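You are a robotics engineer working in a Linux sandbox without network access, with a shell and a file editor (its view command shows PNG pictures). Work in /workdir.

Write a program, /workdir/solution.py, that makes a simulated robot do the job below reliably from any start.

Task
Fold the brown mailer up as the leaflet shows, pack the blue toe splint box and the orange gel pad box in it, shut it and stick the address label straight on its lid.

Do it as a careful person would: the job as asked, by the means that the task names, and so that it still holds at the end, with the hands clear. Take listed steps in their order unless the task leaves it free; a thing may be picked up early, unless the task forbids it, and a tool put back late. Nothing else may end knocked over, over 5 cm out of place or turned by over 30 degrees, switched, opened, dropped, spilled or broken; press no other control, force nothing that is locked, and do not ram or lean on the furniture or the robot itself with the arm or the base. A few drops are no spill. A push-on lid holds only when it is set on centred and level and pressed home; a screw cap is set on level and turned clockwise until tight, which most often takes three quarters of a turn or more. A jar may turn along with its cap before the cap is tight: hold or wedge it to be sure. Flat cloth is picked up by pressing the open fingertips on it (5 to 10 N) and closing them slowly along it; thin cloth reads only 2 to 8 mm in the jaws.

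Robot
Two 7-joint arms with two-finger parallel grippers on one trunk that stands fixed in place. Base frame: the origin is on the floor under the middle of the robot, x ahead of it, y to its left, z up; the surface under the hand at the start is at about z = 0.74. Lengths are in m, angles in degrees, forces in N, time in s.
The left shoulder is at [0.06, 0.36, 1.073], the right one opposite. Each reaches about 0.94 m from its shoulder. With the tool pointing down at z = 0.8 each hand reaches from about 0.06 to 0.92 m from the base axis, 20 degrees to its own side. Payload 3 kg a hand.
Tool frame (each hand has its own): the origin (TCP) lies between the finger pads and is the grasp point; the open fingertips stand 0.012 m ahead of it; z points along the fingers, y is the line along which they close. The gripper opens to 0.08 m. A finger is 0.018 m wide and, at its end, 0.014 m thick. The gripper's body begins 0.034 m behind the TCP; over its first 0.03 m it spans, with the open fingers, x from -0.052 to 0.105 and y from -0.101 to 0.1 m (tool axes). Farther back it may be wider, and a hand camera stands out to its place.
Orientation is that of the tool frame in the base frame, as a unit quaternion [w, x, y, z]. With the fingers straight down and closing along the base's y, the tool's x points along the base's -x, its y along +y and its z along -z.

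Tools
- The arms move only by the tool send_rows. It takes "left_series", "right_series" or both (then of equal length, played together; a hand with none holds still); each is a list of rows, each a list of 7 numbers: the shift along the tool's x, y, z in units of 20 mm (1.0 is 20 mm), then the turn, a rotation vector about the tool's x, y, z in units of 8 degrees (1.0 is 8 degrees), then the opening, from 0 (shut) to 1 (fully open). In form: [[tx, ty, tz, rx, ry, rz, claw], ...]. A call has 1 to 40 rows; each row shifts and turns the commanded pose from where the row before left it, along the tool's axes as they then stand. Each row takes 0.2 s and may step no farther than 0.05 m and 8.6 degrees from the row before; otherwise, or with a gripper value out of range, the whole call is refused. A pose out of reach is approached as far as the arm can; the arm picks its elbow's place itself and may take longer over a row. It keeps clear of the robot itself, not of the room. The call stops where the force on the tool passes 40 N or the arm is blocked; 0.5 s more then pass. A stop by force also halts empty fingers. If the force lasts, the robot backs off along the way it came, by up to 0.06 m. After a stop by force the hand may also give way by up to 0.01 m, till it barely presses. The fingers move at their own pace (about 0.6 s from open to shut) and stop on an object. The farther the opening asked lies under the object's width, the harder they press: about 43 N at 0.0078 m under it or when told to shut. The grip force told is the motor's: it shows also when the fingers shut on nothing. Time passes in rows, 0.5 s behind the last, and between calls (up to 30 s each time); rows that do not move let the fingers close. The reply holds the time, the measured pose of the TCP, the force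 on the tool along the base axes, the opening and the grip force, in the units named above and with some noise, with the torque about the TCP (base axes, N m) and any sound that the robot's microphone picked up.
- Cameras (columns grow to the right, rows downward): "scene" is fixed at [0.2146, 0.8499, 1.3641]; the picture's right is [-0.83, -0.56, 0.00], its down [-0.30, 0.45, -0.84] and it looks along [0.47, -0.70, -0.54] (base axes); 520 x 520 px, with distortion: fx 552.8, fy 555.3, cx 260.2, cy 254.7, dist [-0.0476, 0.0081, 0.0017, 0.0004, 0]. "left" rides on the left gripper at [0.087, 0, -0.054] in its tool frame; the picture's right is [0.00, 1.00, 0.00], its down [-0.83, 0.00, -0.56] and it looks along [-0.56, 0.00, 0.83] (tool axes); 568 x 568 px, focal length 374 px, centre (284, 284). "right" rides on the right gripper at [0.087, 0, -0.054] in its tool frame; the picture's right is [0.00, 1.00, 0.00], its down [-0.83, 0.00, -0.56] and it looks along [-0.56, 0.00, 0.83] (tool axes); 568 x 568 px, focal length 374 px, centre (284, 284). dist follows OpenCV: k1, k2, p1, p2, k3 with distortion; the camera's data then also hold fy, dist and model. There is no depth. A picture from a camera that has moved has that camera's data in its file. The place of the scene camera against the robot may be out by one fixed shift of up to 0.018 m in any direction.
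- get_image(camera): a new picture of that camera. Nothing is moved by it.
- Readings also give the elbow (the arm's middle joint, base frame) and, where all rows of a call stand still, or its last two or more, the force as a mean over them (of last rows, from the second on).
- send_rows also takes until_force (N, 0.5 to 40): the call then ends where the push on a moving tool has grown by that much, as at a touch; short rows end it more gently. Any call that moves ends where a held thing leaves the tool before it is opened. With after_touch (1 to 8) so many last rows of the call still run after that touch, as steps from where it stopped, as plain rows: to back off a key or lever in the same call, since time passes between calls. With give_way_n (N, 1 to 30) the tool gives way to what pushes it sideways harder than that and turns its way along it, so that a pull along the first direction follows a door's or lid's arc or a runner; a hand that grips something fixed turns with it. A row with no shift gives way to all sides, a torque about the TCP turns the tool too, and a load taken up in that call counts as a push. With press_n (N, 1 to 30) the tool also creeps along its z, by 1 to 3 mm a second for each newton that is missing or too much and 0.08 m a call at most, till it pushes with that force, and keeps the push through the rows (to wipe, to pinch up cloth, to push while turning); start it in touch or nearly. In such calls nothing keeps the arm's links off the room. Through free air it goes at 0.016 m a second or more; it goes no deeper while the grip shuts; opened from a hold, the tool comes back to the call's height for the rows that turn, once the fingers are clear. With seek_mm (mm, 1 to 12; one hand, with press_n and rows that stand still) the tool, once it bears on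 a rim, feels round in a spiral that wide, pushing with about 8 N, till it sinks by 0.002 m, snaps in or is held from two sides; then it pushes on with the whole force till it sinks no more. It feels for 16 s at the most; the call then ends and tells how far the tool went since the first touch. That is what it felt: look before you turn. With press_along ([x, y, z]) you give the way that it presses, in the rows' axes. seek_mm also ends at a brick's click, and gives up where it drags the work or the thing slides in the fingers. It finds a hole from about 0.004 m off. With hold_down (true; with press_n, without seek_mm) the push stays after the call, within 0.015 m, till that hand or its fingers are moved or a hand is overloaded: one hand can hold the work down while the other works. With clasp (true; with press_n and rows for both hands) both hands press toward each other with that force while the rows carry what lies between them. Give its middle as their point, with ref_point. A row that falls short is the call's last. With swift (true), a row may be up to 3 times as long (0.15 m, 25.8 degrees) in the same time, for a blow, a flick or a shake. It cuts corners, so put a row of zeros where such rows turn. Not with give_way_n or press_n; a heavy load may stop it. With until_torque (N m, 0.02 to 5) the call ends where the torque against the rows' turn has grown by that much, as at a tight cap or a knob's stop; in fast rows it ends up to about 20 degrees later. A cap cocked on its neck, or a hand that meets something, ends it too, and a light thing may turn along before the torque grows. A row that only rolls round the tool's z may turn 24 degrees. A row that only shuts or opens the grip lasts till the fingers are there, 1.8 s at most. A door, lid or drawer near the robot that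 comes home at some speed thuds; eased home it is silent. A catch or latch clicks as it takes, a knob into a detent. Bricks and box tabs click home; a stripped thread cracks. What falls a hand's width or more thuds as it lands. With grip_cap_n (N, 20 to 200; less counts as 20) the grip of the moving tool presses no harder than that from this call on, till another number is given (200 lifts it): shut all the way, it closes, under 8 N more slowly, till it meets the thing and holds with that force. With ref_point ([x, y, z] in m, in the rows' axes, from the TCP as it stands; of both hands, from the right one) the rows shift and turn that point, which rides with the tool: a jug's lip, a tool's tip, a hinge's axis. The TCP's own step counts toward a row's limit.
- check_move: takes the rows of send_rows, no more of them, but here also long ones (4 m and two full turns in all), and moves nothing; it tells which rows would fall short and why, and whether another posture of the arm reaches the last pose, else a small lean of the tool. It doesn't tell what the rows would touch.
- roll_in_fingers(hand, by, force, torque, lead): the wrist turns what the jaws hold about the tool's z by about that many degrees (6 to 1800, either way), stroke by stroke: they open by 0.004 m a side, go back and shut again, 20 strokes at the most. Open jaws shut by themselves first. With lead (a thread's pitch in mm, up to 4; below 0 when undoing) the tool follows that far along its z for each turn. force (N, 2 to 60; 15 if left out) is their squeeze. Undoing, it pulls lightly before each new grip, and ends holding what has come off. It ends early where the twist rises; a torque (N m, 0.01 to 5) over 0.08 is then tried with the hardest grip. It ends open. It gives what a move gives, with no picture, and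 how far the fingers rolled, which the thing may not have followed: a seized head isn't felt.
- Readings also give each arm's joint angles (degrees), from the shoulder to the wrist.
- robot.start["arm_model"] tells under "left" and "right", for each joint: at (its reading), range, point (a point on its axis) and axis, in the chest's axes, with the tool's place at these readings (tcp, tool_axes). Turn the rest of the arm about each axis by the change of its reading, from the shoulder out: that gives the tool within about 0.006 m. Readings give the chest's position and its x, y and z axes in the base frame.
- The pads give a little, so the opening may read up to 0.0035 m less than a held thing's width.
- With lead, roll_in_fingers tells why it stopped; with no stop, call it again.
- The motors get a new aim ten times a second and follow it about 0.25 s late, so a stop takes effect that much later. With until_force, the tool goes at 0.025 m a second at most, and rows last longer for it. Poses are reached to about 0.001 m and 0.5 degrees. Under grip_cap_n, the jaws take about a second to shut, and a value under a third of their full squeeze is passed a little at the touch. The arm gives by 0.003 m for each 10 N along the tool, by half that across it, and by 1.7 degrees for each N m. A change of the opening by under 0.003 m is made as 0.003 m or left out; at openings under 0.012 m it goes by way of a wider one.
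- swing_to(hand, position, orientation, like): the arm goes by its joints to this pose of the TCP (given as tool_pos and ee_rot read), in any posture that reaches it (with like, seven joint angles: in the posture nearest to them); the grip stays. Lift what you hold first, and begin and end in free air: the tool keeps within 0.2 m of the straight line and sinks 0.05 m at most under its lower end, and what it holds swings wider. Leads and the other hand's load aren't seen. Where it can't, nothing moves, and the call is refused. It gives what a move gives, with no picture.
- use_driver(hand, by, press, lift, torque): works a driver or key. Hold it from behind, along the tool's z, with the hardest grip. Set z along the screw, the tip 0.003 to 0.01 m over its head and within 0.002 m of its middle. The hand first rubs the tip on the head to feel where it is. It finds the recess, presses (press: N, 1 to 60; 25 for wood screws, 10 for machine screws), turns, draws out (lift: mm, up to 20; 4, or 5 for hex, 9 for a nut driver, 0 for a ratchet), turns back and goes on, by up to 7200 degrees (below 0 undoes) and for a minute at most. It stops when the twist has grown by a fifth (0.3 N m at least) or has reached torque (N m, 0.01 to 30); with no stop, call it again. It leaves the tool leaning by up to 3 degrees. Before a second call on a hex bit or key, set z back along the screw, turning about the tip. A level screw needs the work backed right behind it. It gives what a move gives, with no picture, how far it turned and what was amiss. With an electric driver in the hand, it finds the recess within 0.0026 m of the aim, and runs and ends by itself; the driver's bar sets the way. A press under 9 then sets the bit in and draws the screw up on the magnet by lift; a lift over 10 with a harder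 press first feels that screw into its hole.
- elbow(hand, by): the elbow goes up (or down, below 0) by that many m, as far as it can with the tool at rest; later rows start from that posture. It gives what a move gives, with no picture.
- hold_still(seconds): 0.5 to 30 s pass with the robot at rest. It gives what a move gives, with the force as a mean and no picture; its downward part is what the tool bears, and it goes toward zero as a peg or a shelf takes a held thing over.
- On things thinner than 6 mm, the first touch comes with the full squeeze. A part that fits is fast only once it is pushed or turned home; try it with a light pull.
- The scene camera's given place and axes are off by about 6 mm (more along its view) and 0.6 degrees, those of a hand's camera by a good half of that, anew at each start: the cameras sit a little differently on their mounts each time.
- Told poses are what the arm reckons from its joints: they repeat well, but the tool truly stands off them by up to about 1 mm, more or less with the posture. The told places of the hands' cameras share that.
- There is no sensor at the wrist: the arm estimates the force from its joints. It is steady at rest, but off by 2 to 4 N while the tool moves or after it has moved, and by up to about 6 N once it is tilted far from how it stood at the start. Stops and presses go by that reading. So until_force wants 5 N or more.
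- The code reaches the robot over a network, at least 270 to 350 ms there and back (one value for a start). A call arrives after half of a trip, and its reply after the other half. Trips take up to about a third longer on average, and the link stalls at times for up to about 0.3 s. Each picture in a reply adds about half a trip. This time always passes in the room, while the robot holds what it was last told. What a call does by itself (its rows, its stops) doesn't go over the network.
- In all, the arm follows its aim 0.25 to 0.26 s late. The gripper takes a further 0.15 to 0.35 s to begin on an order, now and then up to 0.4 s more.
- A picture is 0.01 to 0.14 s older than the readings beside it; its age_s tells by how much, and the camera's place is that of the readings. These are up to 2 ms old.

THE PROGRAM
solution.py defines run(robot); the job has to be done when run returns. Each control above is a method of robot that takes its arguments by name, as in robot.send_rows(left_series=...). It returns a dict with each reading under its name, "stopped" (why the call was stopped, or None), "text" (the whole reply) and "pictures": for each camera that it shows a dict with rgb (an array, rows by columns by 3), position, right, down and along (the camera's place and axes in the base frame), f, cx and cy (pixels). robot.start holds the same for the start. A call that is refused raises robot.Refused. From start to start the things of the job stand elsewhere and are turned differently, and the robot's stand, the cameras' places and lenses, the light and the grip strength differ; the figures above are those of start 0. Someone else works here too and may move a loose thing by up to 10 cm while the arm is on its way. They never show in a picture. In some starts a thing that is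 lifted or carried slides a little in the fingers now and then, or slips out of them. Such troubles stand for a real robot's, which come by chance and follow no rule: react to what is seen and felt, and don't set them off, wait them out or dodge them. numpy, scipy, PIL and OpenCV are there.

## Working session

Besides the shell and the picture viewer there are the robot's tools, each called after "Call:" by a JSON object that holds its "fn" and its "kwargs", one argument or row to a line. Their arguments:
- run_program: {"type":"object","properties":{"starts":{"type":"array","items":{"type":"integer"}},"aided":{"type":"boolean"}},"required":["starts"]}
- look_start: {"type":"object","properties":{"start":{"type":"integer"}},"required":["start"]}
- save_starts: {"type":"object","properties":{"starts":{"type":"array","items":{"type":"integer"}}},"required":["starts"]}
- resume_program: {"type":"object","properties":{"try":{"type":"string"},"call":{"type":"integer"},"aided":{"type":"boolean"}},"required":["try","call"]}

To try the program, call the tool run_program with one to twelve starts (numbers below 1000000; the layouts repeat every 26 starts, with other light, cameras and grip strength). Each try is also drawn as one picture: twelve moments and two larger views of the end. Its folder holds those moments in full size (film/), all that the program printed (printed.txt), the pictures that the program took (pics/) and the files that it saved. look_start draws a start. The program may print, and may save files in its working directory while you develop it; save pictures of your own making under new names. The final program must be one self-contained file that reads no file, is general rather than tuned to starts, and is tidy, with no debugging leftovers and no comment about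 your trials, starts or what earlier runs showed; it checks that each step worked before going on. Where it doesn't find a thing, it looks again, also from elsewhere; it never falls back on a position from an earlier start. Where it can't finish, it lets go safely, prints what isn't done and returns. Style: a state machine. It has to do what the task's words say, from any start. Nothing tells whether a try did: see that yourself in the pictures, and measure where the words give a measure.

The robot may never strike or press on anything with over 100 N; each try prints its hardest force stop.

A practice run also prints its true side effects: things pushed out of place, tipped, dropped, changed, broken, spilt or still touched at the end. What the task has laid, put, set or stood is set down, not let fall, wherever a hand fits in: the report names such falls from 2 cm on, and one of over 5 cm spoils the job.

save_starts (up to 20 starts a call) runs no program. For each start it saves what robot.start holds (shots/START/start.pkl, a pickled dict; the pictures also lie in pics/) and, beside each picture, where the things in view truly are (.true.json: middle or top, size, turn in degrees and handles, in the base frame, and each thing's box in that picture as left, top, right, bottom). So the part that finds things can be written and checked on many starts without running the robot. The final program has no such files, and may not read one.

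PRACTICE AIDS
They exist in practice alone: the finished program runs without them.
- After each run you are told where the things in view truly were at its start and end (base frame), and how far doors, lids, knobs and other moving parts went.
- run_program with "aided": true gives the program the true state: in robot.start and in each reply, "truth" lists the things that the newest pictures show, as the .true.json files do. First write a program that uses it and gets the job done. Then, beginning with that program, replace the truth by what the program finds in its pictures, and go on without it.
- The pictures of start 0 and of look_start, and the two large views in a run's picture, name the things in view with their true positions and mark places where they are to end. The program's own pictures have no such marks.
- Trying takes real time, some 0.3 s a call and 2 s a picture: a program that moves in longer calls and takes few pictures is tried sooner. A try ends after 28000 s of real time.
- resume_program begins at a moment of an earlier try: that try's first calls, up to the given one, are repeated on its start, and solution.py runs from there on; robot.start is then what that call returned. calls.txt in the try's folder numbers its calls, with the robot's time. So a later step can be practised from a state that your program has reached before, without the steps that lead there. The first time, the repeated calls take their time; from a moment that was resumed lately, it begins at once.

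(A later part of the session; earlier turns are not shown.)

```bash
cd /workdir; cat src/4_job.py
```

```text
# ---------------------------------------------------------------- the job

class State(Enum):
    SURVEY = 'find the things'
    CLEAR = 'move the two boxes out of the way'
    WINGS = 'crease the wings of the lid'
    TUCK = 'crease the tuck flap'
    BACK_WALL = 'raise the back wall'
    FRONT_WALL = 'raise the front wall'
    LEFT_EARS = 'fold the left ears in'
    RIGHT_EARS = 'fold the right ears in'
    RIGHT_WALL = 'roll the right wall in'
    LEFT_WALL = 'roll the left wall in'
    PACK_BLUE = 'pack the toe splint box'
    PACK_ORANGE = 'pack the gel pad box'
    SHUT = 'shut the lid'
    LABEL = 'lay the label on the lid'
    DAB = 'press the label down'
    DONE = 'done'


TRIES = 4
TEST = {'wall': 165, 'hold': [8], 'gaps': (8.7, 8.3, 9, 8, 8.5)}


def require(condition, trouble):
    if not condition:
        raise Setback(trouble)


class Job:
    """Each state looks, acts and checks, and returns the next one. After a Setback the hands
    are drawn clear and the state begins anew."""

    def __init__(self, robot):
        self.arms = Arms(robot)
        self.eyes = Eyes(self.arms)
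        self.state, self.tries = State.SURVEY, 0
        self.table = self.mailer = None
        self.taken_at = None        # the pose at which the left hand took the box that it carries
        self.aside = 0              # how far the mailer has been slid away from a box that lay too near it

    def run(self):
        while self.state is not State.DONE and self.tries < TRIES:
            try:
                self.step()
            except (Setback, self.arms.robot.Refused) as trouble:
                print('Could not %s: %s.' % (self.state.value, trouble))
                self.tries += 1
                self.draw_clear()
        states = list(State)
        undone = [state.value for state in states[states.index(self.state):-1]]
        print('Not done: %s.' % '; '.join(undone) if undone else 'The mailer is packed, shut and labelled.')

    def step(self):
        if self.tries and self.table:
            self.watch()
        self.state, self.tries = getattr(self, self.state.name.lower())(), 0

    def draw_clear(self):
        """Sets down what is carried, opens the fingers and draws both hands back and then up."""
        arms = self.arms
        arms.bearing.clear()
        hands = sorted(HANDS, key=lambda hand: (arms.opening(hand) < 7, -arms.aim[hand].height))
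        for rise, hand in itertools.product((False, True), hands):
            try:
                if hand == 'left' and self.taken_at:
                    self.put_down(self.taken_at, self.headroom())
                arms.aim[hand] = arms.measured(hand)
                if arms.aim[hand].height < 195 and rise:
                    arms.move(hand, arms.aim[hand].above(200), 20)
                elif arms.aim[hand].height < 195:
                    arms.grip(hand, max(arms.opening(hand), 30), grip_cap_n=200)
                    arms.move(hand, arms.aim[hand].backed(60), 12)
            except (Setback, arms.robot.Refused) as trouble:
                print('The %s hand is not clear: %s.' % (hand, trouble))

    # ------------------------------------------------------------ looking

    def views_from(self, height=250, **poses):
        self.arms.travel(height, **poses)
        return self.eyes.views(list(poses))

    def scan(self):
        """Four views of the whole table, from other places at each new try."""
        dx, dy = 0.05 * ray(130 * self.tries) * bool(self.tries)
        return [view for x, left, right, spin in ((0.45, 0.35, -0.2, 0), (0.6, 0.33, -0.15, 60)) for view in
                self.views_from(left=overhead(np.array([x + dx, left + dy]), 270, spin=spin),
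                                right=overhead(np.array([x + dx, right + dy]), 270, spin=-spin))]

    def look(self, views, fresh=None):
        """Updates the mailer from the views; fresh holds the angles expected of hinges that have just been folded."""
        found = track_mailer(views, self.mailer, fresh or {})
        require(found, 'the mailer is not in sight')
        self.mailer = found

    def retire(self, *hands):
        """Takes these hands, or both, to the places from which they watch the mailer."""
        arms = self.arms
        goals = {hand: lookout(hand, frame_of(self.mailer).at(0, PIVOT)) for hand in hands or HANDS}
        arms.release({hand: arms.aim[hand].above(self.headroom(arms.aim[hand], goal)) for hand, goal in goals.items()})
        for hand, goal in goals.items():
            arms.swing(hand, goal)

    def watch(self, fresh=None):
        """Looks at the mailer with both hands, if need be a second time from farther apart."""
        self.retire()
        views = self.eyes.views()
        try:
            self.look(views, fresh)
        except Setback:
            self.look(views + self.scan(), fresh)

    def has_moved(self, views):
        """Whether somebody has moved the mailer; if so, its new place is noted."""
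        found = track_mailer(views, self.mailer, {})
        require(found, 'the mailer is not in sight')
        moved = apart(found, self.mailer) > 10 or abs(found['yaw'] - self.mailer['yaw']) > 4
        if moved:
            self.mailer = found
        return moved

    def confirm(self, hand):
        require(not self.has_moved(self.eyes.views([hand])), 'the mailer has moved')

    def require_angle(self, hinge, low, high):
        name = hinge if isinstance(hinge, str) else hinge[0]
        require(low <= self.mailer[hinge] <= high, 'the %s stands at %.0f degrees' % (name, self.mailer[hinge]))

    def headroom(self, *poses):
        """A height at which the fingertips pass over the feeder and the mailer, or over its parts along these poses."""
        corners = np.vstack(MAILER.solids(self.mailer))
        if poses:
            line = np.linspace(poses[0].tip, poses[-1].tip, 12)
            corners = corners[cdist(corners[:, :2], line[:, :2]).min(1) < 0.15]
        return max(120, (corners[:, 2].max(initial=0) - TABLE) * 1000 + 45)

    def survey(self):
        views = self.scan()
        mailer = search(MAILER, views, [view.brown for view in views], {'x': 620, 'y': 60, 'yaw': 0}, 264, 180, 12)
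        middle = frame_of(mailer).at(0, PIVOT)
        across = self.views_from(**{hand: lookout(hand, middle, 0.14) for hand in HANDS})
        behind = self.views_from(200, **{hand: overhead(np.array([0.68, middle[1] + 0.15 * sense]), 200, spin=-150 * sense)
                                         for hand, sense in OUTWARD.items()})
        every = views + across + behind
        masks = [view.brown for view in every]
        mailer, _ = fit(MAILER, every, masks, mailer, ROUGH, (24, 12))
        self.mailer, share = fit(MAILER, every, masks, mailer, ROUGH, (12, 6, 4, 3), self.eyes.mount)
        require(share > 0.7, 'the mailer is not in sight')
        edge = table_edge(views[:2] + across, 0, np.arange(0.3, 0.56, 0.001), np.arange(-0.4, 0.5, 0.004))
        require(edge, "the table's front edge is not in sight")
        left = table_edge(views[2:3], 1, np.arange(0.5, 0.95, 0.002), np.arange(edge + 0.03, edge + 0.6, 0.004))
        require(left, "the table's left edge is not in sight")
        table = Table(edge, left)
        table.things = {name: find_good(views[::2], name, table.bounds) or find_good(every, name, table.bounds)
                        for name in GOODS}
        table.things['feeder'] = find_feeder(views[1::2], table.bounds)
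        for name, state in table.things.items():
            require(state, 'the %s box is not in sight' % name)
        table.choose_lane()
        self.table = table
        return State.CLEAR

    # ------------------------------------------------------------ the two boxes

    def locate(self, name):
        """Hovers over a box till it is seen right below the left hand. Returns whether that came about."""
        things, bounds = self.table.things, self.table.bounds
        for _ in range(4):
            before, hover = things[name], grasp_pose(things[name], 80)
            views = self.views_from(self.headroom(), left=hover.above(self.headroom(hover)))
            found = find_good(views, name, bounds) or find_good(self.scan(), name, bounds)
            if not found:
                break
            things[name] = found
            if apart(found, before) < 25:
                return True
        return False

    def find(self, name):
        require(self.locate(name), 'the %s box is not in sight' % name)

    def pick(self, name):
        arms, state = self.arms, self.table.things[name]
        room = min(clearance(other, size, border(state, GOODS[name])).min() for other, size in self.table.others(name))
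        grasp = grasp_pose(state, 76 if room > 35 else 62)
        arms.travel(0, left=grasp.raised(35))
        found = find_good(self.eyes.views(['left']), name, self.table.bounds)
        require(found and apart(found, state) < 15, 'the %s box has moved' % name)
        arms.feel('left', grasp)
        arms.grip('left', 0, grip_cap_n=20)
        require(abs(arms.opening('left') + 1.5 - GOODS[name][1]) < 4, 'the %s box is not in the fingers' % name)
        self.taken_at = arms.aim['left']
        self.carry(name, self.taken_at.raised(30))

    def carry(self, name, keys, step=20):
        self.arms.move('left', keys, step)
        if self.arms.opening('left') < GOODS[name][1] - 8:
            self.taken_at = None
            raise Setback('the %s box slipped out of the fingers' % name)

    def put_down(self, pose, height):
        arms, self.taken_at = self.arms, None
        arms.travel(height, left=pose.but(gap=0).raised(12))
        arms.move('left', pose.but(gap=0), 4, until_force=8)
        arms.grip('left', 66, grip_cap_n=200)
        arms.lift('left', 40)

    def clear(self):
        table = self.table
        for name in sorted(GOODS, key=lambda name: -table.things[name]['y']):
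            if table.in_the_way(name, table.things[name]) > -15:
                self.find(name)
            if table.in_the_way(name, table.things[name]) > 0:
                spot = table.parking(name, self.mailer)
                self.pick(name)
                self.carry(name, grasp_pose(spot, 0).raised(30))
                table.things[name] = spot
                self.put_down(grasp_pose(spot, 0), 0)
                self.find(name)
                require(table.in_the_way(name, table.things[name]) < 15, 'the %s box is still in the way' % name)
        return State.WINGS

    # ------------------------------------------------------------ the flat blank

    def place(self, goal, slack=1):
        """Drags the blank to goal and returns its frame there."""
        for _ in range(12):
            frame = frame_of(self.mailer, goal.side)
            off = [*(goal.centre - frame.centre)[:2] * 1000, wrap(goal.yaw - frame.yaw)]
            if (np.abs(off) < slack * np.array([3.5, 10, 1.5])).all():
                return frame
            self.drag(*self.table.plan_drag(self.mailer, goal))
        raise Setback('the mailer does not come to its place')

    def drag(self, end, hand, u):
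        """One stroke toward end, with the open fingers pressed on the card while the other hand watches."""
        arms, watcher = self.arms, other(hand)
        frames = glide(frame_of(self.mailer), end, 6, 1.8, PIVOT)
        frames = [frame for frame in frames if abs(frame.yaw - frames[0].yaw) < 101]
        spots, way = np.array([frame.at(u, 0) for frame in frames]), frames[-1].yaw - frames[0].yaw
        first = frames[0].pose((u, 0, 9), 90 if 'back' in self.mailer else 0, gap=78)
        outermost = max([*spots, frames[-1].at(0, PIVOT)], key=lambda spot: spot[1] * OUTWARD[watcher])
        near = np.linalg.norm(arms.aim[hand].tip - first.tip) < 0.06
        arms.travel(30 if near else self.headroom(), **{
            hand: first.but(spin=wrap(first.spin, SPIN_MID[hand] - way / 2, 180)),
            watcher: lookout(watcher, (frames[-1].at(0, PIVOT)[0], outermost[1]))})
        arms.press(hand, 21, 6)
        if not near:
            self.confirm(watcher)
        pressed, last = arms.aim[hand], spots[-1] - spots[-2]
        spots[-1] += 0.0025 * last / (np.linalg.norm(last) + 1e-4)        # the arm and the pads give a little
        arms.move(hand, [pressed.but(tip=spot + UP * pressed.height / 1000,
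                                     spin=pressed.spin + 1.06 * (frame.yaw - frames[0].yaw))
                         for spot, frame in zip(spots[1:], frames[1:])])
        self.mailer.update(state_of(frames[-1]))
        arms.lift(hand, 30)
        self.look(self.eyes.views([watcher]))

    def approach(self, hand, keys):
        """The keys, led by a pose above the first to which the hand can swing from its lookout."""
        start = lookout(hand, frame_of(self.mailer).at(0, PIVOT))
        return [keys[0].above(self.headroom(start, keys[0]))] + keys

    def pin(self, hand, pose, force, work):
        """Holds the blank down with one hand, checks its place with the other and takes that to its work."""
        arms, work = self.arms, self.approach(other(hand), work)
        self.retire()
        arms.enter(hand, self.approach(hand, [pose]), work)
        arms.move(hand, [pose.raised(50), pose], 25)
        arms.press(hand, force, 6)
        self.confirm(other(hand))
        arms.enter(other(hand), work)

    def crease(self, hand, hold, pose_at, length, deep, seconds):
        """While the other hand presses at hold, gets under an overhanging flap and bends it to deep,
        so that it springs back to about upright."""
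        arms, outside, last = self.arms, pose_at(-16, length + 12), pose_at(60)
        self.pin(other(hand), hold, 21, [outside] + arc(pose_at, -16, deep, 20) + [last, last.above(120)])
        arms.move(hand, outside.raised(32))
        arms.feel(hand, outside)
        arms.move(hand, pose_at(-16), 12)
        arms.move(hand, arc(pose_at, -16, deep))
        arms.wait(seconds)
        arms.move(hand, arc(pose_at, deep, 60))
        arms.lift(other(hand), 30)

    def wings(self):
        for side in (1, -1):
            angle = self.mailer.get(('wing', side), 0)
            if angle < 79:
                frame = self.place(self.table.station(155, 90, side), 1.6)
                worker, holder = hands_of(frame)
                hold = frame.pose((-44, 113, 10), 180, (-15 * (holder == 'right'), 0), 44)
                self.crease(worker, hold, partial(wing_pose, frame), 51, 151 if angle > 50 else 145, 5)
                self.watch({('wing', side): 86})
        for side in (1, -1):
            self.require_angle(('wing', side), 79, 100)
        return State.TUCK

    def tuck(self):
        frame = self.place(self.table.station(32, 0, -1))
        hold = frame.pose((-20, 144, 12), -90, (0, -24), 50)
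        self.crease('left', hold, partial(tuck_pose, frame), 55, 160, 10 + 8 * self.tries)
        self.watch({'tuck': 98})
        self.require_angle('tuck', 75, 115)
        return State.BACK_WALL

    def back_wall(self):
< truncated lines 312-336 >
...        arms.move('left', bent((66, 3, 55), (78, 14, 66)), 6)
        arms.move('left', over, 6)
        [arms.wait(s) for s in TEST['hold']]
        arms.move('left', bent((150, 46, 65), (135, 42, 65), (115, 36, 68), (100, 31, 72), (88, 27, 78)), 6)
        arms.grip('left', 36)
        arms.move('left', arms.aim['left'].backed(50))
        arms.lift('right', 20)
        self.mailer.update({('back ear', side): -42 for side in (1, -1)})
        self.watch({'back': 85, 'lid': -62, 'tuck': 49})
        self.require_angle('back', 68, 100)
        return State.FRONT_WALL

    def front_wall(self):
        frame = self.place(self.table.station(32, 0, -1), 3)
        self.crease('right', frame.pose((-111, 21, 10), 90, gap=80), partial(front_pose, frame), 60, 139, 28)
        self.watch({'front': 79})
        self.require_angle('front', 62, 100)
        return State.LEFT_EARS

    # ------------------------------------------------------------ the ends

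    def pinch(self, hand, what, thickness):
        self.arms.send({hand: [self.arms.aim[hand].but(gap=0)] * 3})
        require(abs(self.arms.opening(hand) - thickness) < 0.3 * thickness + 0.7, what + ' is not in the fingers')

    def way_out(self, pinch):
        return [pinch.backed(50), pinch.backed(50).above(self.headroom(pinch)).but(lean=(0, 0))]

    def let_go(self, hand):
        self.retire(other(hand))
        self.arms.grip(hand, 34)
        self.arms.move(hand, self.way_out(self.arms.aim[hand]), 20)

    def hold(self, goal, work=None, lean=(0, 0)):
        """Pinches the front wall with the holding hand of goal and slides the mailer there by it,
        in a posture that leaves the other hand room for its work."""
        arms, (hand, worker), frame = self.arms, hands_of(goal), frame_of(self.mailer, goal.side)
        steps = glide(frame, Frame(goal.centre, wrap(goal.yaw, frame.yaw)), 15, 6)
        slide, pinch = [front_pinch(step, lean) for step in steps], frame.shifted(front_pinch(frame, lean, 34), v=-4)
        self.retire()
        arms.enter(hand, self.approach(hand, [pinch.backed(45)] + slide), work, self.way_out(slide[-1]))
        arms.move(hand, pinch.backed(45))
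        self.confirm(worker)
        arms.move(hand, [pinch, front_pinch(frame, lean, 34)], 15)
        self.pinch(hand, 'the front wall', CARD)
        arms.move(hand, slide)
        self.mailer.update(state_of(goal))
        require(arms.opening(hand) > CARD / 2, 'the front wall slipped out of the fingers')

    def fold_ears(self, side):
        arms, frame = self.arms, self.table.station(110, -90, side) if side < 0 else self.table.station(80, -105, 1, -30)
        holder, hand = hands_of(frame)
        ways = {ear: ear_paths(frame, ear) for ear in EAR_SWEEPS}
        self.hold(frame, sum(ways['front ear'], []), (-22, -4))       # leaning out, so that the ear clears the base
        for ear, (come, sweep, leave) in ways.items():
            if self.mailer.get((ear, side), 0) < (70 if self.tries > 1 else 58):
                arms.enter(hand, come + sweep + leave)
                arms.move(hand, come[1])
                arms.move(hand, sweep[0], 15)
                arms.move(hand, sweep[1:], 9)
                arms.wait(3 + 5 * self.tries)
                arms.move(hand, leave, 12)
                self.retire(hand)
        self.let_go(holder)
        self.watch({(ear, side): 83 for ear in ways})
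        for ear in ways:
            self.require_angle((ear, side), 58, 180)

    def left_ears(self):
        self.fold_ears(-1)
        return State.RIGHT_EARS

    def right_ears(self):
        self.fold_ears(1)
        return State.RIGHT_WALL

    def roll_wall(self, side):
        arms, frame = self.arms, self.table.station(25, -90, side, 110) if side < 0 else self.table.station(80, -105)
        holder, hand = hands_of(frame)
        under, up, over, down = roll_paths(frame)
        out = [wall_pose(frame, 32, 34, 95), wall_pose(frame, 90, 34, 95), wall_pose(frame, 120, 34, 167)]
        way = [under[0].above(120), *under, *up, *over, *down, wall_pose(frame, 20, 34), *out]
        self.hold(frame, way, (-22, 0))
        arms.enter(hand, way)
        arms.move(hand, under[0])
        arms.feel(hand, under[1])
        arms.move(hand, under[2], 12)
        arms.move(hand, up)
        arms.move(hand, over, 6)
        arms.move(hand, down, 6, 5)
        latched = self.latch(hand, frame)
        arms.move(hand, out, 12)
        self.let_go(holder)
        self.watch({(panel, side): 90 for panel in ('outer', 'top', 'inner')})
        require(latched, 'the tabs of the wall did not click home')
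        self.require_angle(('outer', side), 75, 105)

    def latch(self, hand, frame):
        """Squeezes the double wall flat and bears down on it with the palm, while the fingers keep its tabs
        over their slots. Returns whether they have clicked home."""
        arms = self.arms
        arms.heard = ''
        for gap in TEST['gaps']:
            arms.move(hand, wall_pose(frame, 26, 34), 6)
            arms.grip(hand, 0)
            arms.wait(6)
            arms.grip(hand, 16)
            arms.send({hand: [wall_pose(frame, 26, gap)] * 4})
            arms.move(hand, arms.aim[hand].raised(-5), 3)
            for _ in range(11):
                missing = 33 - np.linalg.norm(arms.force(hand))
                if 'click' in arms.heard:
                    break
                if missing > 2 and arms.aim[hand].height > 5:
                    arms.move(hand, arms.aim[hand].raised(-min(missing / 4, 3)))
                else:
                    arms.wait(2)
            arms.move(hand, wall_pose(frame, 21, arms.aim[hand].gap), 4)
            arms.grip(hand, 34)
            if 'click' in arms.heard:
                arms.press(hand, 18, 2)
                arms.lift(hand, 12)
                return True
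        return False

    def right_wall(self):
        self.roll_wall(1)
        return State.LEFT_WALL

    def left_wall(self):
        self.roll_wall(-1)
        self.mailer['back'] = 90
        return State.PACK_BLUE

    # ------------------------------------------------------------ packing, shutting and labelling

    def bring(self, goal):
        """Slides the folded mailer to goal, unless it is there, and returns its frame."""
        frame = frame_of(self.mailer)
        if np.linalg.norm(goal.centre - frame.centre) > 0.015 or abs(wrap(goal.yaw - frame.yaw)) > 8:
            self.hold(goal.sided(-1))
            self.let_go('right')
            self.watch({'lid': self.mailer['lid']})
        return frame_of(self.mailer, goal.side)

    def packed(self, name, frame, under):
        """Whether the box is seen lying in the mailer."""
        x, y, _ = frame.at(0, 0)
        views = self.views_from(self.headroom(), left=frame.pose((30, -10, 200), 180, gap=80))
        return bool(find_good(views, name, (x - 0.04, x + 0.04, y - 0.05, y + 0.05), under))

    def make_room(self):
        """Slides the mailer away from a box that lies or leans beside it, and pushes one that hangs on its rim in."""
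        self.aside = 100
        frame = self.bring(self.table.station(90, -90, right=self.aside))
        self.arms.travel(self.headroom(), left=packing_pose(frame, -155, 0, 120, -12))
        self.arms.feel('left', packing_pose(frame, -155, 0, 68, -12))
        self.arms.move('left', packing_pose(frame, -62, 0, 68, -12), 5, until_force=12)
        self.arms.move('left', self.arms.aim['left'].backed(50))
        return frame

    def pack(self, name, under):
        """Lays a box in the mailer, on the height under. It comes in from the side, below the open lid."""
        arms, frame = self.arms, self.bring(self.table.station(90, -90, right=self.aside))
        if not self.locate(name) or apart(self.table.things[name], self.mailer) < 220:
            frame = self.make_room()
            if self.packed(name, frame, under):
                return
            self.find(name)
        self.pick(name)
        pose, (u, v, _) = partial(packing_pose, frame), frame.of(arms.aim['left'].tip)
        self.carry(name, [pose(min(u, -230), v, 42), pose(-210, 0, 45)])
        self.confirm('right')
        self.carry(name, [pose(-175, 0, 92, -12), pose(0, 0, 92, -12), pose(0, 2, max(42, under + 27), -8)], 36)
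        arms.move('left', pose(0, 2, max(27, under + 12), -8), 5, until_force=10)
        self.taken_at = None
        arms.grip('left', GOODS[name][1] + 5.5, grip_cap_n=200)
        arms.move('left', [arms.aim['left'].backed(60), pose(-20, -35, 100).but(gap=60)], 15)
        require(self.packed(name, frame, under), 'the %s box is not in the mailer' % name)

    def pack_blue(self):
        self.pack('blue', CARD)
        return State.PACK_ORANGE

    def pack_orange(self):
        self.pack('orange', CARD + GOODS['blue'][2])
        return State.SHUT

    def shut(self):
        """The left hand raises the lid and bends the tuck flap between its fingers, so that the flap
        goes in behind the front wall. The right hand holds the mailer till the lid is upright."""
        arms, slope, bent = self.arms, 90 + self.mailer['lid'], self.mailer['tuck'] - 5
        wide_open = slope < 90
        frame = self.bring(self.table.station(125, 0, -1)) if wide_open else frame_of(self.mailer, -1)
        pinch, first = side_pinch(frame, 24), straddle_pose(frame, slope, bent)
        come = self.approach('left', [first.backed(110), first.backed(35)])
        bend = [first] + [straddle_pose(frame, max(raised, min(slope, 128)), max(folded, bent)) for raised, folded in (
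            (42, 52), (58, 57), (72, 62), (84, 72), (90, 88), (92, 104), (94, 126))]
        lower = [straddle_pose(frame, *key) for key in (
            (110, 126), (124, 126), (136, 126), (146, 124), (152, 122, 32), (157, 118, 29), (162, 112, 25))
            if key[0] > min(slope, 128)]
        close = [lid_pose(frame, *key) for key in ((163, -14, 64), (167, -6, 66), (173, 4, 66), (180, 8, 66))]
        self.retire()
        if wide_open:
            arms.enter('right', self.approach('right', [pinch.backed(70), pinch]), come + bend, [pinch.backed(100)])
            arms.move('right', [pinch.backed(70), pinch.backed(45)])
            self.confirm('left')
            arms.feel('right', pinch)
            self.pinch('right', 'the side wall', 9)
        arms.enter('left', come + bend, after=lower + close)
        arms.move('left', come)
        arms.move('left', bend, 8)
        arms.wait(5 + 5 * self.tries)
        if wide_open:
            arms.grip('right', 20)
            arms.move('right', [pinch.backed(30), pinch.backed(100)], 25)
            arms.swing('right', lookout('right', frame.centre, 0.28))
        arms.move('left', lower, 5)
        arms.move('left', close, 4)
        arms.move('left', arms.aim['left'].raised(-6), 2)
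        arms.wait(10)
        arms.move('left', arms.aim['left'].raised(30), 5)
        self.mailer.update({('wing', side): 90 for side in (1, -1)})
        self.watch({'lid': 90, 'tuck': 90})
        self.require_angle('lid', 84, 100)
        return State.LABEL

    def find_label(self):
        table = self.table
        for back, spin in ((0.03, 0), (0.05, 40), (0.05, -40)):
            spot = frame_of(table.things['feeder']).at(0, -LABEL_OUT)
            views = self.views_from(200, right=overhead(spot, 200, back, spin))
            table.things['feeder'] = find_feeder(views, table.bounds) or find_feeder(self.scan()[1::2], table.bounds)
            require(table.things['feeder'], 'the feeder is not in sight')
            label = find_label(views, table.things['feeder'])
            if label:
                return frame_of(label)
        raise Setback('there is no label on the feeder')

    def label_on_lid(self):
        self.retire()
        views = self.eyes.views()
        self.look(views)
        return label_over_lid(views, frame_of(self.mailer), LID_HINGE[1])

    def take_label(self):
        """Takes the label in the way that the arm can follow best. Returns the skew and the side of the camera."""
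        arms, label = self.arms, self.find_label()

        def keys(grasp):
            return sum([*taking_paths(label, *grasp), *laying_paths(frame_of(self.mailer), *grasp)], [])

        def merit(grasp):
            return max([own for own, _ in arms.courses('right', keys(grasp))], default=-np.inf) - abs(grasp[0]) / 5
        grasp = max(itertools.product((0, 15, -15, 30, -30), (0, 180)), key=merit)
        reach, peel = taking_paths(label, *grasp)
        arms.enter('right', keys(grasp))
        arms.move('right', reach[:2], 20)
        arms.feel('right', reach[2])
        arms.move('right', peel[:1] * 4 + peel[1:3], 4)
        arms.move('right', peel[3])
        require(arms.opening('right') > 0.15, 'the label is not in the fingers')
        return grasp

    def label(self):
        """Sees how the label sits in the fingers, lays its far end on the lid and holds that while they let go."""
        if self.tries and self.label_on_lid():
            return State.DAB
        arms, (skew, camera) = self.arms, self.take_label()
        for _ in range(TRIES):
            frame = frame_of(self.mailer)
            hover, _, _ = laying_paths(frame, skew, camera)
            arms.move('right', hover)
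            arms.enter('left', [lookout('left', frame.centre, 0.06), dab_pose(frame, 60, 90), dab_pose(frame, 30, 70)])
            views = self.eyes.views(['left'])
            if not track_mailer(views, self.mailer, {}):
                self.retire('left')
                views = self.eyes.views(['left'])
            if not self.has_moved(views):
                break
        held = Frame(hover[1].tip, frame.yaw)
        seen = label_over_lid(views, Frame(held.at(0, LABEL_GRIP), frame.yaw), hover[1].height, -32, skew)
        label = frame_of(seen) if seen else Frame(held.at(0, LABEL_GRIP), frame.yaw)
        _, lower, leave = laying_paths(frame, skew + frame.yaw - label.yaw, camera, label.of(held.centre))
        arms.move('right', [lower[0].raised(12), lower[0]], 12)
        arms.move('right', lower[1:], 3)
        arms.move('left', [dab_pose(frame, 90, 150), dab_pose(frame, 60, 90), dab_pose(frame, 34, 70)], 15)
        arms.press('left', 9, 6)
        arms.move('right', leave[:4], 3)
        arms.move('right', leave[4:])
        arms.lift('left', 15)
        return State.DAB

    def dab(self):
        arms, frame = self.arms, frame_of(self.mailer)
        arms.travel(70, left=dab_pose(frame, 32, 75))
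        for v in range(32, -41, -12):
            arms.move('left', dab_pose(frame, v, 70), 10)
            arms.press('left', 12, 7)
            arms.lift('left', 14)
        self.retire('left')
        arms.move('right', arms.aim['right'].above(240))
        label = self.label_on_lid()
        require(label, 'the label is not seen on the lid')
        require(abs(label['yaw'] - self.mailer['yaw']) < 4 and apart(label, self.mailer) < 15, 'the label is not straight')
        return State.DONE


def run(robot):
    Job(robot).run()
```

```bash
cd /workdir; sed -n 308,342p src/4_job.py; cat src/1_motion.py
```

```text
        self.require_angle('tuck', 75, 115)
        return State.BACK_WALL

    def back_wall(self):
        """Led by the tuck flap, the lid and the back wall first rise as one. A push along them then bends
        the lid back, and the lid pushes the wall over far enough to stay upright."""
        arms, frame = self.arms, self.place(self.table.station(32, 0, -1), 3)

        def straight(*keys):
            return [tuck_pinch(frame, span * ray(rise), slope) for rise, span, slope in keys]

        def bent(*keys):
            return [tuck_pinch(frame, BACK_SPAN * ray(wall) + LID_SPAN * ray(lid), slope) for wall, lid, slope in keys]
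        wall = self.mailer.get('back', 0)
        lid = wall + self.mailer.get('lid', 0)
        pinch = bent((wall, lid, min(lid + self.mailer['tuck'], 90)))[0].but(gap=42)
        rise = straight(*[key for key in ((7, 171, 90), (15, 171, 92), (25, 171, 95), (35, 171, 98), (48, 171, 95),
                                          (60, 171, 98), (72, 171, 92), (80, 171, 86)) if key[0] > wall])
        sink = straight((72, 171, 80), (60, 171, 70), (48, 171, 60), (35, 171, 52), (22, 171, 46))
        over = bent((90, 25, 70), (105, 33, 70), (120, 40, 68), (135, 44, 65), (150, 46, 65), (TEST['wall'], TEST['wall'] / 7.5 + 26, 65))
        self.pin('right', frame.pose((-25, -26, 12), -90, (0, -25), 80), 22, [pinch.backed(50), pinch] + rise + sink + over)
        arms.move('left', pinch.backed(50))
        arms.move('left', pinch, 12)
        self.pinch('left', 'the tuck flap', CARD)
        if wall - lid < 25:
            arms.move('left', rise + rise[-1:] * 10 + sink, 12)
            for pose in straight(*[(22, span, 46) for span in (163, 159, 155, 151)]):
                arms.move('left', pose, 12)
            arms.move('left', bent((66, 3, 55), (78, 14, 66)), 6)
        arms.move('left', over, 6)
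        [arms.wait(s) for s in TEST['hold']]
        arms.move('left', bent((150, 46, 65), (135, 42, 65), (115, 36, 68), (100, 31, 72), (88, 27, 78)), 6)
        arms.grip('left', 36)
        arms.move('left', arms.aim['left'].backed(50))
        arms.lift('right', 20)
"""Folds a roll-end mailer, packs two small boxes in it, shuts it and labels its lid.

Places in the base frame are in m. Places in the frame of a thing (u, v, w) are in mm;
the mailer's u runs along its front wall, its v toward the lid and its w up from the table.
A flat flap can only be lifted where it overhangs the table, so the mailer is turned from
step to step to bring the next flap over the front edge.
"""
import itertools
from enum import Enum
from functools import partial

import cv2
import numpy as np
from scipy.ndimage import map_coordinates
from scipy.optimize import least_squares
from scipy.spatial.distance import cdist
from scipy.spatial.transform import Rotation

TABLE = 0.74
HANDS = ('left', 'right')
OUTWARD = {'left': 1, 'right': -1}
SHOULDER = {'left': np.array([0.06, 0.36]), 'right': np.array([0.06, -0.36])}
SPIN_MID = {'left': -60, 'right': 60}       # middle of the range in which each wrist turns
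UP = np.array([0, 0, 1.0])


class Setback(Exception):
    """A step did not work out and is to be tried again."""


class OutOfReach(Setback):
    """The arm could not take a pose."""


# ---------------------------------------------------------------- geometry

def other(hand):
    return HANDS[hand == 'left']


def turn(degrees):
    return Rotation.from_rotvec(np.radians(degrees)).as_matrix()


def wrap(angle, middle=0, period=360):
    return (angle - middle + period / 2) % period - period / 2 + middle


def ray(angle):
    return np.array([np.cos(np.radians(angle)), np.sin(np.radians(angle))])


def oblong(u0, u1, v0, v1):
    return [(u0, v0), (u1, v0), (u1, v1), (u0, v1)]


class Pose:
    """A hand: the point between its fingertips, its spin about the vertical (0 with the camera
    toward the robot), its lean (degrees toward x and y) and the gap of its fingers (mm)."""

    def __init__(self, tip, spin, lean=(0, 0), gap=0):
        self.tip, self.spin, self.lean, self.gap = np.array(tip, float), spin, np.array(lean, float), gap
        self.axes = turn([-lean[1], lean[0], 0]) @ turn([0, 0, spin]) @ np.diag([-1.0, 1, -1])
        self.tcp = self.tip - 0.012 * self.axes[:, 2]

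    def but(self, **changes):
        return Pose(**{'tip': self.tip, 'spin': self.spin, 'lean': self.lean, 'gap': self.gap, **changes})

    def raised(self, mm):
        return self.but(tip=self.tip + UP * mm / 1000)

    def above(self, height):
        return self.raised(max(0, height - self.height))

    def backed(self, mm):
        return self.but(tip=self.tip - self.axes[:, 2] * mm / 1000)

    def matches(self, pose):
        return np.linalg.norm(self.tip - pose.tip) < 0.003 and abs(self.axes - pose.axes).max() < 0.02

    def points(self, mm):
        return self.tcp + np.asarray(mm) @ self.axes.T / 1000

    @property
    def height(self):
        return (self.tip[2] - TABLE) * 1000


def between(a, b, step=30, swing=8):
    """Poses from a (left out) to b, at most step mm and swing degrees apart."""
    angle = np.hypot(b.spin - a.spin, np.linalg.norm(b.lean - a.lean))
    count = max(1, int(np.ceil(max(np.linalg.norm(b.tip - a.tip) * 1000 / step, angle / swing))))
    return [Pose(a.tip + (b.tip - a.tip) * k, a.spin + (b.spin - a.spin) * k,
                 a.lean + (b.lean - a.lean) * k, a.gap + (b.gap - a.gap) * k)
            for k in np.arange(1, count + 1) / count]


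def arc(pose_at, start, end, step=8):
    return [pose_at(a) for a in np.linspace(start, end, max(1, int(np.ceil(abs(end - start) / step))) + 1)[1:]]


class Frame:
    """The frame of a thing on the table; with side -1 its u is mirrored."""

    def __init__(self, centre, yaw, side=1):
        self.centre, self.yaw, self.side = np.array([centre[0], centre[1], TABLE]), yaw, side
        self.axes = turn([0, 0, yaw]) @ np.diag([side, 1.0, 1])

    def at(self, u, v, w=0):
        return self.centre + self.axes @ np.array([u, v, w]) / 1000

    def of(self, point):
        return (point - self.centre) @ self.axes * 1000

    def sided(self, side):
        return Frame(self.centre, self.yaw, side)

    def pose(self, tip, camera, lean=(0, 0), gap=0, contact=(0, 0, 0)):
        """camera: the direction in which the hand's camera stands out;
        contact: the point of the fingers (tool axes, from their tips) that is put at tip."""
        x = self.axes[:2, :2] @ ray(camera)
        pose = Pose(self.at(*tip), np.degrees(np.arctan2(-x[1], -x[0])), self.axes[:2, :2] @ np.array(lean, float), gap)
        return pose.but(tip=pose.tip - pose.axes @ (np.array(contact) * [1, self.side, 1]) / 1000)

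    def shifted(self, pose, u=0, v=0, w=0):
        return pose.but(tip=pose.tip + self.at(u, v, w) - self.centre)


# The hand as balls (x, y, z, radius in tool axes): body, camera, cable block, wrist and fingers.
HAND_BALLS = np.array([(0, y, z, 30) for y in range(-81, 82, 27) for z in (-56, -82)]
                      + [(95, 0, -66, 26), (55, 0, -83, 16), (-41, 0, -63, 26), (0, 58, -132, 38)]
                      + [(0, 0, z, 50) for z in range(-260, -129, 43)] + [(0, 0, -12, 26)], float)


def hand_balls(tcp, axes):
    return np.c_[tcp * 1000 + HAND_BALLS[:, :3] @ axes.T, HAND_BALLS[:, 3]]


def gap_between(a, b):
    """The gap (mm) between two sets of balls."""
    return (cdist(a[:, :3], b[:, :3]) - a[:, 3, None] - b[:, 3]).min()


def hand_gap(a, b):
    return gap_between(hand_balls(a.tcp, a.axes), hand_balls(b.tcp, b.axes))


class Joints:
    """The joints of an arm (degrees). The robot follows rows with as little motion of them as it can."""

    def __init__(self, start, hand):
        model, chest = start['arm_model'][hand], np.array(start['chest axes'])
        self.hand, self.zero, self.range = hand, np.array(model['at']), np.array(model['range'])
        self.points = np.array([*model['point'], model['tcp']]) @ chest + start['chest position']
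        self.axes, self.tool = np.array(model['axis']) @ chest, (np.array(model['tool_axes']) @ chest).T

    def links(self, angles):
        """The points of the joints and the TCP, the joints' axes and the tool's axes."""
        rotation, points, axes = np.eye(3), [self.points[0]], []
        for i, bend in enumerate(turn(self.axes * (angles - self.zero)[:, None])):
            axes.append(rotation @ self.axes[i])
            rotation = rotation @ bend
            points.append(points[-1] + rotation @ (self.points[i + 1] - self.points[i]))
        return np.array(points), np.array(axes), rotation @ self.tool

    def solve(self, angles, pose):
        """The posture for pose that the arm comes to from angles; None if there is none."""
        for _ in range(25):
            points, axes, tool = self.links(angles)
            error = np.r_[pose.tcp - points[7], 0.3 * Rotation.from_matrix(pose.axes @ tool.T).as_rotvec()]
            if np.linalg.norm(error) < 5e-4:
                return angles
            rates = np.c_[np.cross(axes, points[7] - points[:7]), 0.3 * axes]
            step = np.degrees(rates @ np.linalg.solve(rates.T @ rates + 1e-4 * np.eye(6), error))
            angles = np.clip(angles + step * min(1, 12 / abs(step).max()), *self.range.T)
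        return None

    def rough(self, pose, twist=0, roll=0, bend=50):
        """A first guess of the posture for pose, by the twist of the upper arm and the roll and bend of the wrist."""
        ahead, aside = pose.tcp[:2] - SHOULDER[self.hand]
        bearing = np.degrees(np.arctan2(-OUTWARD[self.hand] * aside, ahead))
        spin = OUTWARD[self.hand] * wrap(pose.spin, SPIN_MID[self.hand])
        return np.array([bearing - 0.8 * twist, 35 - pose.height / 7, twist, 130, roll, bend, bearing + spin - roll])

    def plain(self, pose):
        angles = self.solve(self.rough(pose), pose)
        return self.rough(pose) if angles is None else angles

    def courses(self, path):
        """The postures along a path from each way of taking its first pose, with a merit: a course
        is the better the farther it keeps from the joints' ends and the less it twists and whips."""
        courses = []
        for twist, wrist in itertools.product(range(-60, 73, 12), ((0, 30), (90, 25), (-90, 25), (0, -15))):
            way = [self.solve(self.rough(path[0], twist, *wrist), path[0])]
            if way[0] is None or abs(way[0][2]) > 70 or any(abs(way[0] - known[0]).max() < 7 for _, known in courses):
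                continue
            while len(way) <= len(path) and way[-1] is not None:
                way.append(self.solve(way[-1], path[len(way) - 1]))
            way = np.array([angles for angles in way if angles is not None])
            slack = min((way - self.range[:, 0]).min(), (self.range[:, 1] - way).min(), 15)
            whip = max(abs(np.diff(way, axis=0)).max(), 12) - 12
            courses.append((slack - whip - abs(way[0, 2]) / 6 - 50 * (len(path) + 1 - len(way)), way))
        return courses

    def balls(self, way):
        """The room that the forearm with the wrist takes in these postures, and that of the hand."""
        arm, hand = [], []
        for points, axes, tool in map(self.links, way):
            elbow, wrist, flange = points[3], points[4], points[7] - 0.207 * tool[:, 2]
            centres = [*np.linspace(elbow, wrist, 7)[:6], wrist + 0.03 * axes[5], wrist - 0.03 * axes[5], flange]
            arm.append(np.c_[np.array(centres) * 1000, [75] * 5 + [60] * 3 + [52]])
            hand.append(hand_balls(points[7], tool))
        return np.vstack(arm), np.vstack(hand)


# ---------------------------------------------------------------- motion

class Arms:
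    """Moves the hands along lists of poses and keeps track of where they were sent."""

    def __init__(self, robot):
        self.robot, self.reply = robot, robot.start
        self.bearing = set()        # hands that press on the work and must keep their aim
        self.heard = ''
        self.joints = {hand: Joints(robot.start, hand) for hand in HANDS}
        self.aim = {}
        for hand in HANDS:
            self.aim[hand] = self.measured(hand)

    def measured(self, hand):
        w, x, y, z = self.reply[hand + '_ee_rot']
        axes = Rotation.from_quat([x, y, z, w]).as_matrix()
        back = -axes[:, 2]
        tilt = max(np.hypot(back[0], back[1]), 1e-9)
        lean = back[:2] / tilt * np.degrees(np.arctan2(tilt, back[2]))
        camera = turn([lean[1], -lean[0], 0]) @ axes[:, 0]
        aim = self.aim.get(hand)
        spin = wrap(np.degrees(np.arctan2(-camera[1], -camera[0])), aim.spin if aim else SPIN_MID[hand])
        return Pose(self.reply[hand + '_tool_pos'] - 0.012 * back, spin, lean, aim.gap if aim else self.opening(hand))

    def force(self, hand):
        return np.array(self.reply[hand + '_force'])

    def opening(self, hand):
        return self.reply[hand + '_opening'] * 1000

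    def rows(self, hand, path):
        rows = []
        for a, b in zip([self.aim[hand]] + path, path):
            shift = a.axes.T @ (b.tcp - a.tcp) / 0.02
            swing = np.degrees(Rotation.from_matrix(a.axes.T @ b.axes).as_rotvec()) / 8
            rows.append([float(x) for x in (*shift, *swing, np.clip(b.gap / 80, 0, 1))])
        return rows

    def note(self, reply):
        self.reply = reply
        self.heard += str(reply.get('heard', ''))

    def send(self, paths, **options):
        """Plays the paths together. Returns False if until_force ended them early."""
        paths = {**{hand: [self.aim[hand]] for hand in self.bearing}, **paths}
        count = max(map(len, paths.values()))
        paths = {hand: path + path[-1:] * (count - len(path)) for hand, path in paths.items()}
        while count:
            part = {hand: path[:40] for hand, path in paths.items()}
            self.note(self.robot.send_rows(**{h + '_series': self.rows(h, p) for h, p in part.items()}, **options))
            short, stopped = any('reach' in key for key in self.reply), self.reply['stopped']
            for hand in part:
                self.aim[hand] = part[hand][-1]
                if short or stopped:
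                    self.aim[hand] = self.measured(hand)
            if short:
                raise OutOfReach('a pose was out of reach')
            if stopped and 'left the tool' in stopped:
                return self.send({h: self.rejoin(h, p) for h, p in paths.items()}, **options)
            if stopped and ('limit' in stopped or 'until_force' not in options):
                raise Setback('a hand was stopped: ' + stopped[:80])
            if stopped:
                return False
            paths = {hand: path[40:] for hand, path in paths.items()}
            count = max(0, count - 40)
        return True

    def rejoin(self, hand, path):
        """What is left of an interrupted path."""
        aim = self.aim[hand]
        nearest = int(np.argmin([np.linalg.norm(p.tip - aim.tip) + 1e-3 * abs(p.spin - aim.spin) for p in path]))
        return between(aim, path[nearest], 10) + path[nearest + 1:]

    def path(self, hand, keys, step=30, swing=8, start=None):
        path = [start or self.aim[hand]]
        for key in keys if isinstance(keys, list) else [keys]:
            path += between(path[-1], key.but(spin=wrap(key.spin, path[-1].spin)), step, swing)
        return path[1:]

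    def move(self, hand, keys, step=30, swing=8, **options):
        return self.send({hand: self.path(hand, keys, step, swing)}, **options)

    def routes(self, hand, goal, height):
        """Ways up to height, across and down: turning on the way, at its end, or at its start."""
        start, goal = self.aim[hand], goal.but(spin=wrap(goal.spin, SPIN_MID[hand]))
        a, b = start.above(height), goal.above(height)
        rise = between(start, a, 35) if a.height > start.height + 0.1 else []
        sink = between(b, goal, 25) if b.height > goal.height + 0.1 else []
        turning = [a.but(tip=b.tip), b.but(tip=a.tip)]
        return [rise + across + sink for across in
                [between(a, b, 40)] + [between(a, via, 40) + between(via, b, 40) for via in turning]]

    def travel(self, height, **goals):
        """Takes one hand or both to their goals by the quickest ways that keep them apart."""
        self.bearing -= set(goals)
        ways = [self.routes(h, goals[h], height) if h in goals else [[self.aim[h]]] for h in HANDS]
        plans = []
        for left, right in itertools.product(*ways):
            plans += [(left, right), ([self.aim['left']] * len(right) + left, right),
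                      (left, [self.aim['right']] * len(left) + right)][:3 if len(goals) == 2 else 1]
        enough = min(25, hand_gap(*self.aim.values()) - 2, hand_gap(ways[0][0][-1], ways[1][0][-1]) - 2)

        def merit(plan):
            count = max(map(len, plan))
            gap = min(hand_gap(*(path[min(i, len(path) - 1)] for path in plan)) for i in range(count))
            return min(gap, enough), -count
        self.send({hand: path for hand, path in zip(HANDS, max(plans, key=merit)) if hand in goals})

    def angles(self, hand):
        return np.array(self.reply[hand + '_joint angles'])

    def swing(self, hand, pose, angles=None):
        """Goes through free air by the joints, to pose in the posture nearest to angles, or in the plain one."""
        if angles is None:
            angles = self.joints[hand].plain(pose)
        if self.aim[hand].matches(pose) and abs(self.angles(hand) - angles).max() < 15:
            return
        try:
            self.note(self.robot.swing_to(hand=hand, position=pose.tcp.tolist(), like=angles.tolist(),
                                          orientation=np.roll(Rotation.from_matrix(pose.axes).as_quat(), 1).tolist()))
        except self.robot.Refused:
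            return self.travel(0, **{hand: pose})
        self.aim[hand] = pose.but(spin=wrap(pose.spin, SPIN_MID[hand]), gap=self.aim[hand].gap)
        self.aim[hand] = self.measured(hand)
        if self.reply['stopped']:
            raise Setback('the %s arm was stopped' % hand)

    def courses(self, hand, keys):
        return self.joints[hand].courses(keys[:1] + self.path(hand, keys[1:], 25, 8, keys[0]))

    def enter(self, hand, keys, work=None, after=()):
        """Swings the hand to the first of the keys, in a posture from which it can follow them and those after.
        The posture leaves the arms most room along the keys or, if the other hand has work ahead, during that."""
        def merit(pair):
            (own, _, (arm, fist)), (theirs, (other_arm, other_fist)) = pair
            room = min(gap_between(arm, np.vstack([other_arm, other_fist])), gap_between(fist, other_arm))
            return own + theirs + min(room, 70)
        partner, last = other(hand), len(self.path(hand, keys[1:], 25, 8, keys[0]))
        ours = [(own, way[0], self.joints[hand].balls(way[last::-2][:1 if work else None]))
                for own, way in self.courses(hand, [*keys, *after])]
        others = [(own, self.joints[partner].balls(way[::-2]))
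                  for own, way in (self.courses(partner, work) if work else [(0, [self.angles(partner)])])]
        if not (ours and others):
            raise OutOfReach('the work is out of reach')
        self.swing(hand, keys[0], max(itertools.product(ours, others), key=merit)[0][1])

    def release(self, tops):
        """Raises the hands to these poses and opens them."""
        self.bearing -= set(tops)
        if any(self.aim[hand].gap < 80 or not self.aim[hand].matches(top) for hand, top in tops.items()):
            self.send({hand: self.path(hand, [top, top.but(gap=80)]) for hand, top in tops.items()})

    def feel(self, hand, goal):
        """Goes slowly to a goal that should be free."""
        if not self.move(hand, goal, 5, until_force=12):
            raise Setback('the %s hand met something' % hand)

    def press(self, hand, force, clearance):
        """Bears down on the surface that lies clearance mm under the fingertips; the arm gives 1 mm for 3 N."""
        idle = self.force(hand)[2]
        self.bearing.add(hand)
        self.move(hand, self.aim[hand].raised(-clearance - force / 3), 2.5)
        for _ in range(2):
            missing = force - (self.force(hand)[2] - idle)
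            if abs(missing) < 3:
                break
            self.move(hand, self.aim[hand].raised(-missing / 3), 2.5)

    def lift(self, hand, mm):
        self.bearing.discard(hand)
        self.move(hand, [self.aim[hand].raised(12), self.aim[hand].raised(mm)], 20)
        actual = self.measured(hand)
        if np.linalg.norm(actual.tip - self.aim[hand].tip) > 0.0012:
            self.aim[hand] = actual

    def grip(self, hand, gap, **options):
        self.send({hand: [self.aim[hand].but(gap=gap)]}, **options)

    def wait(self, seconds):
        self.note(self.robot.hold_still(seconds=seconds))
```

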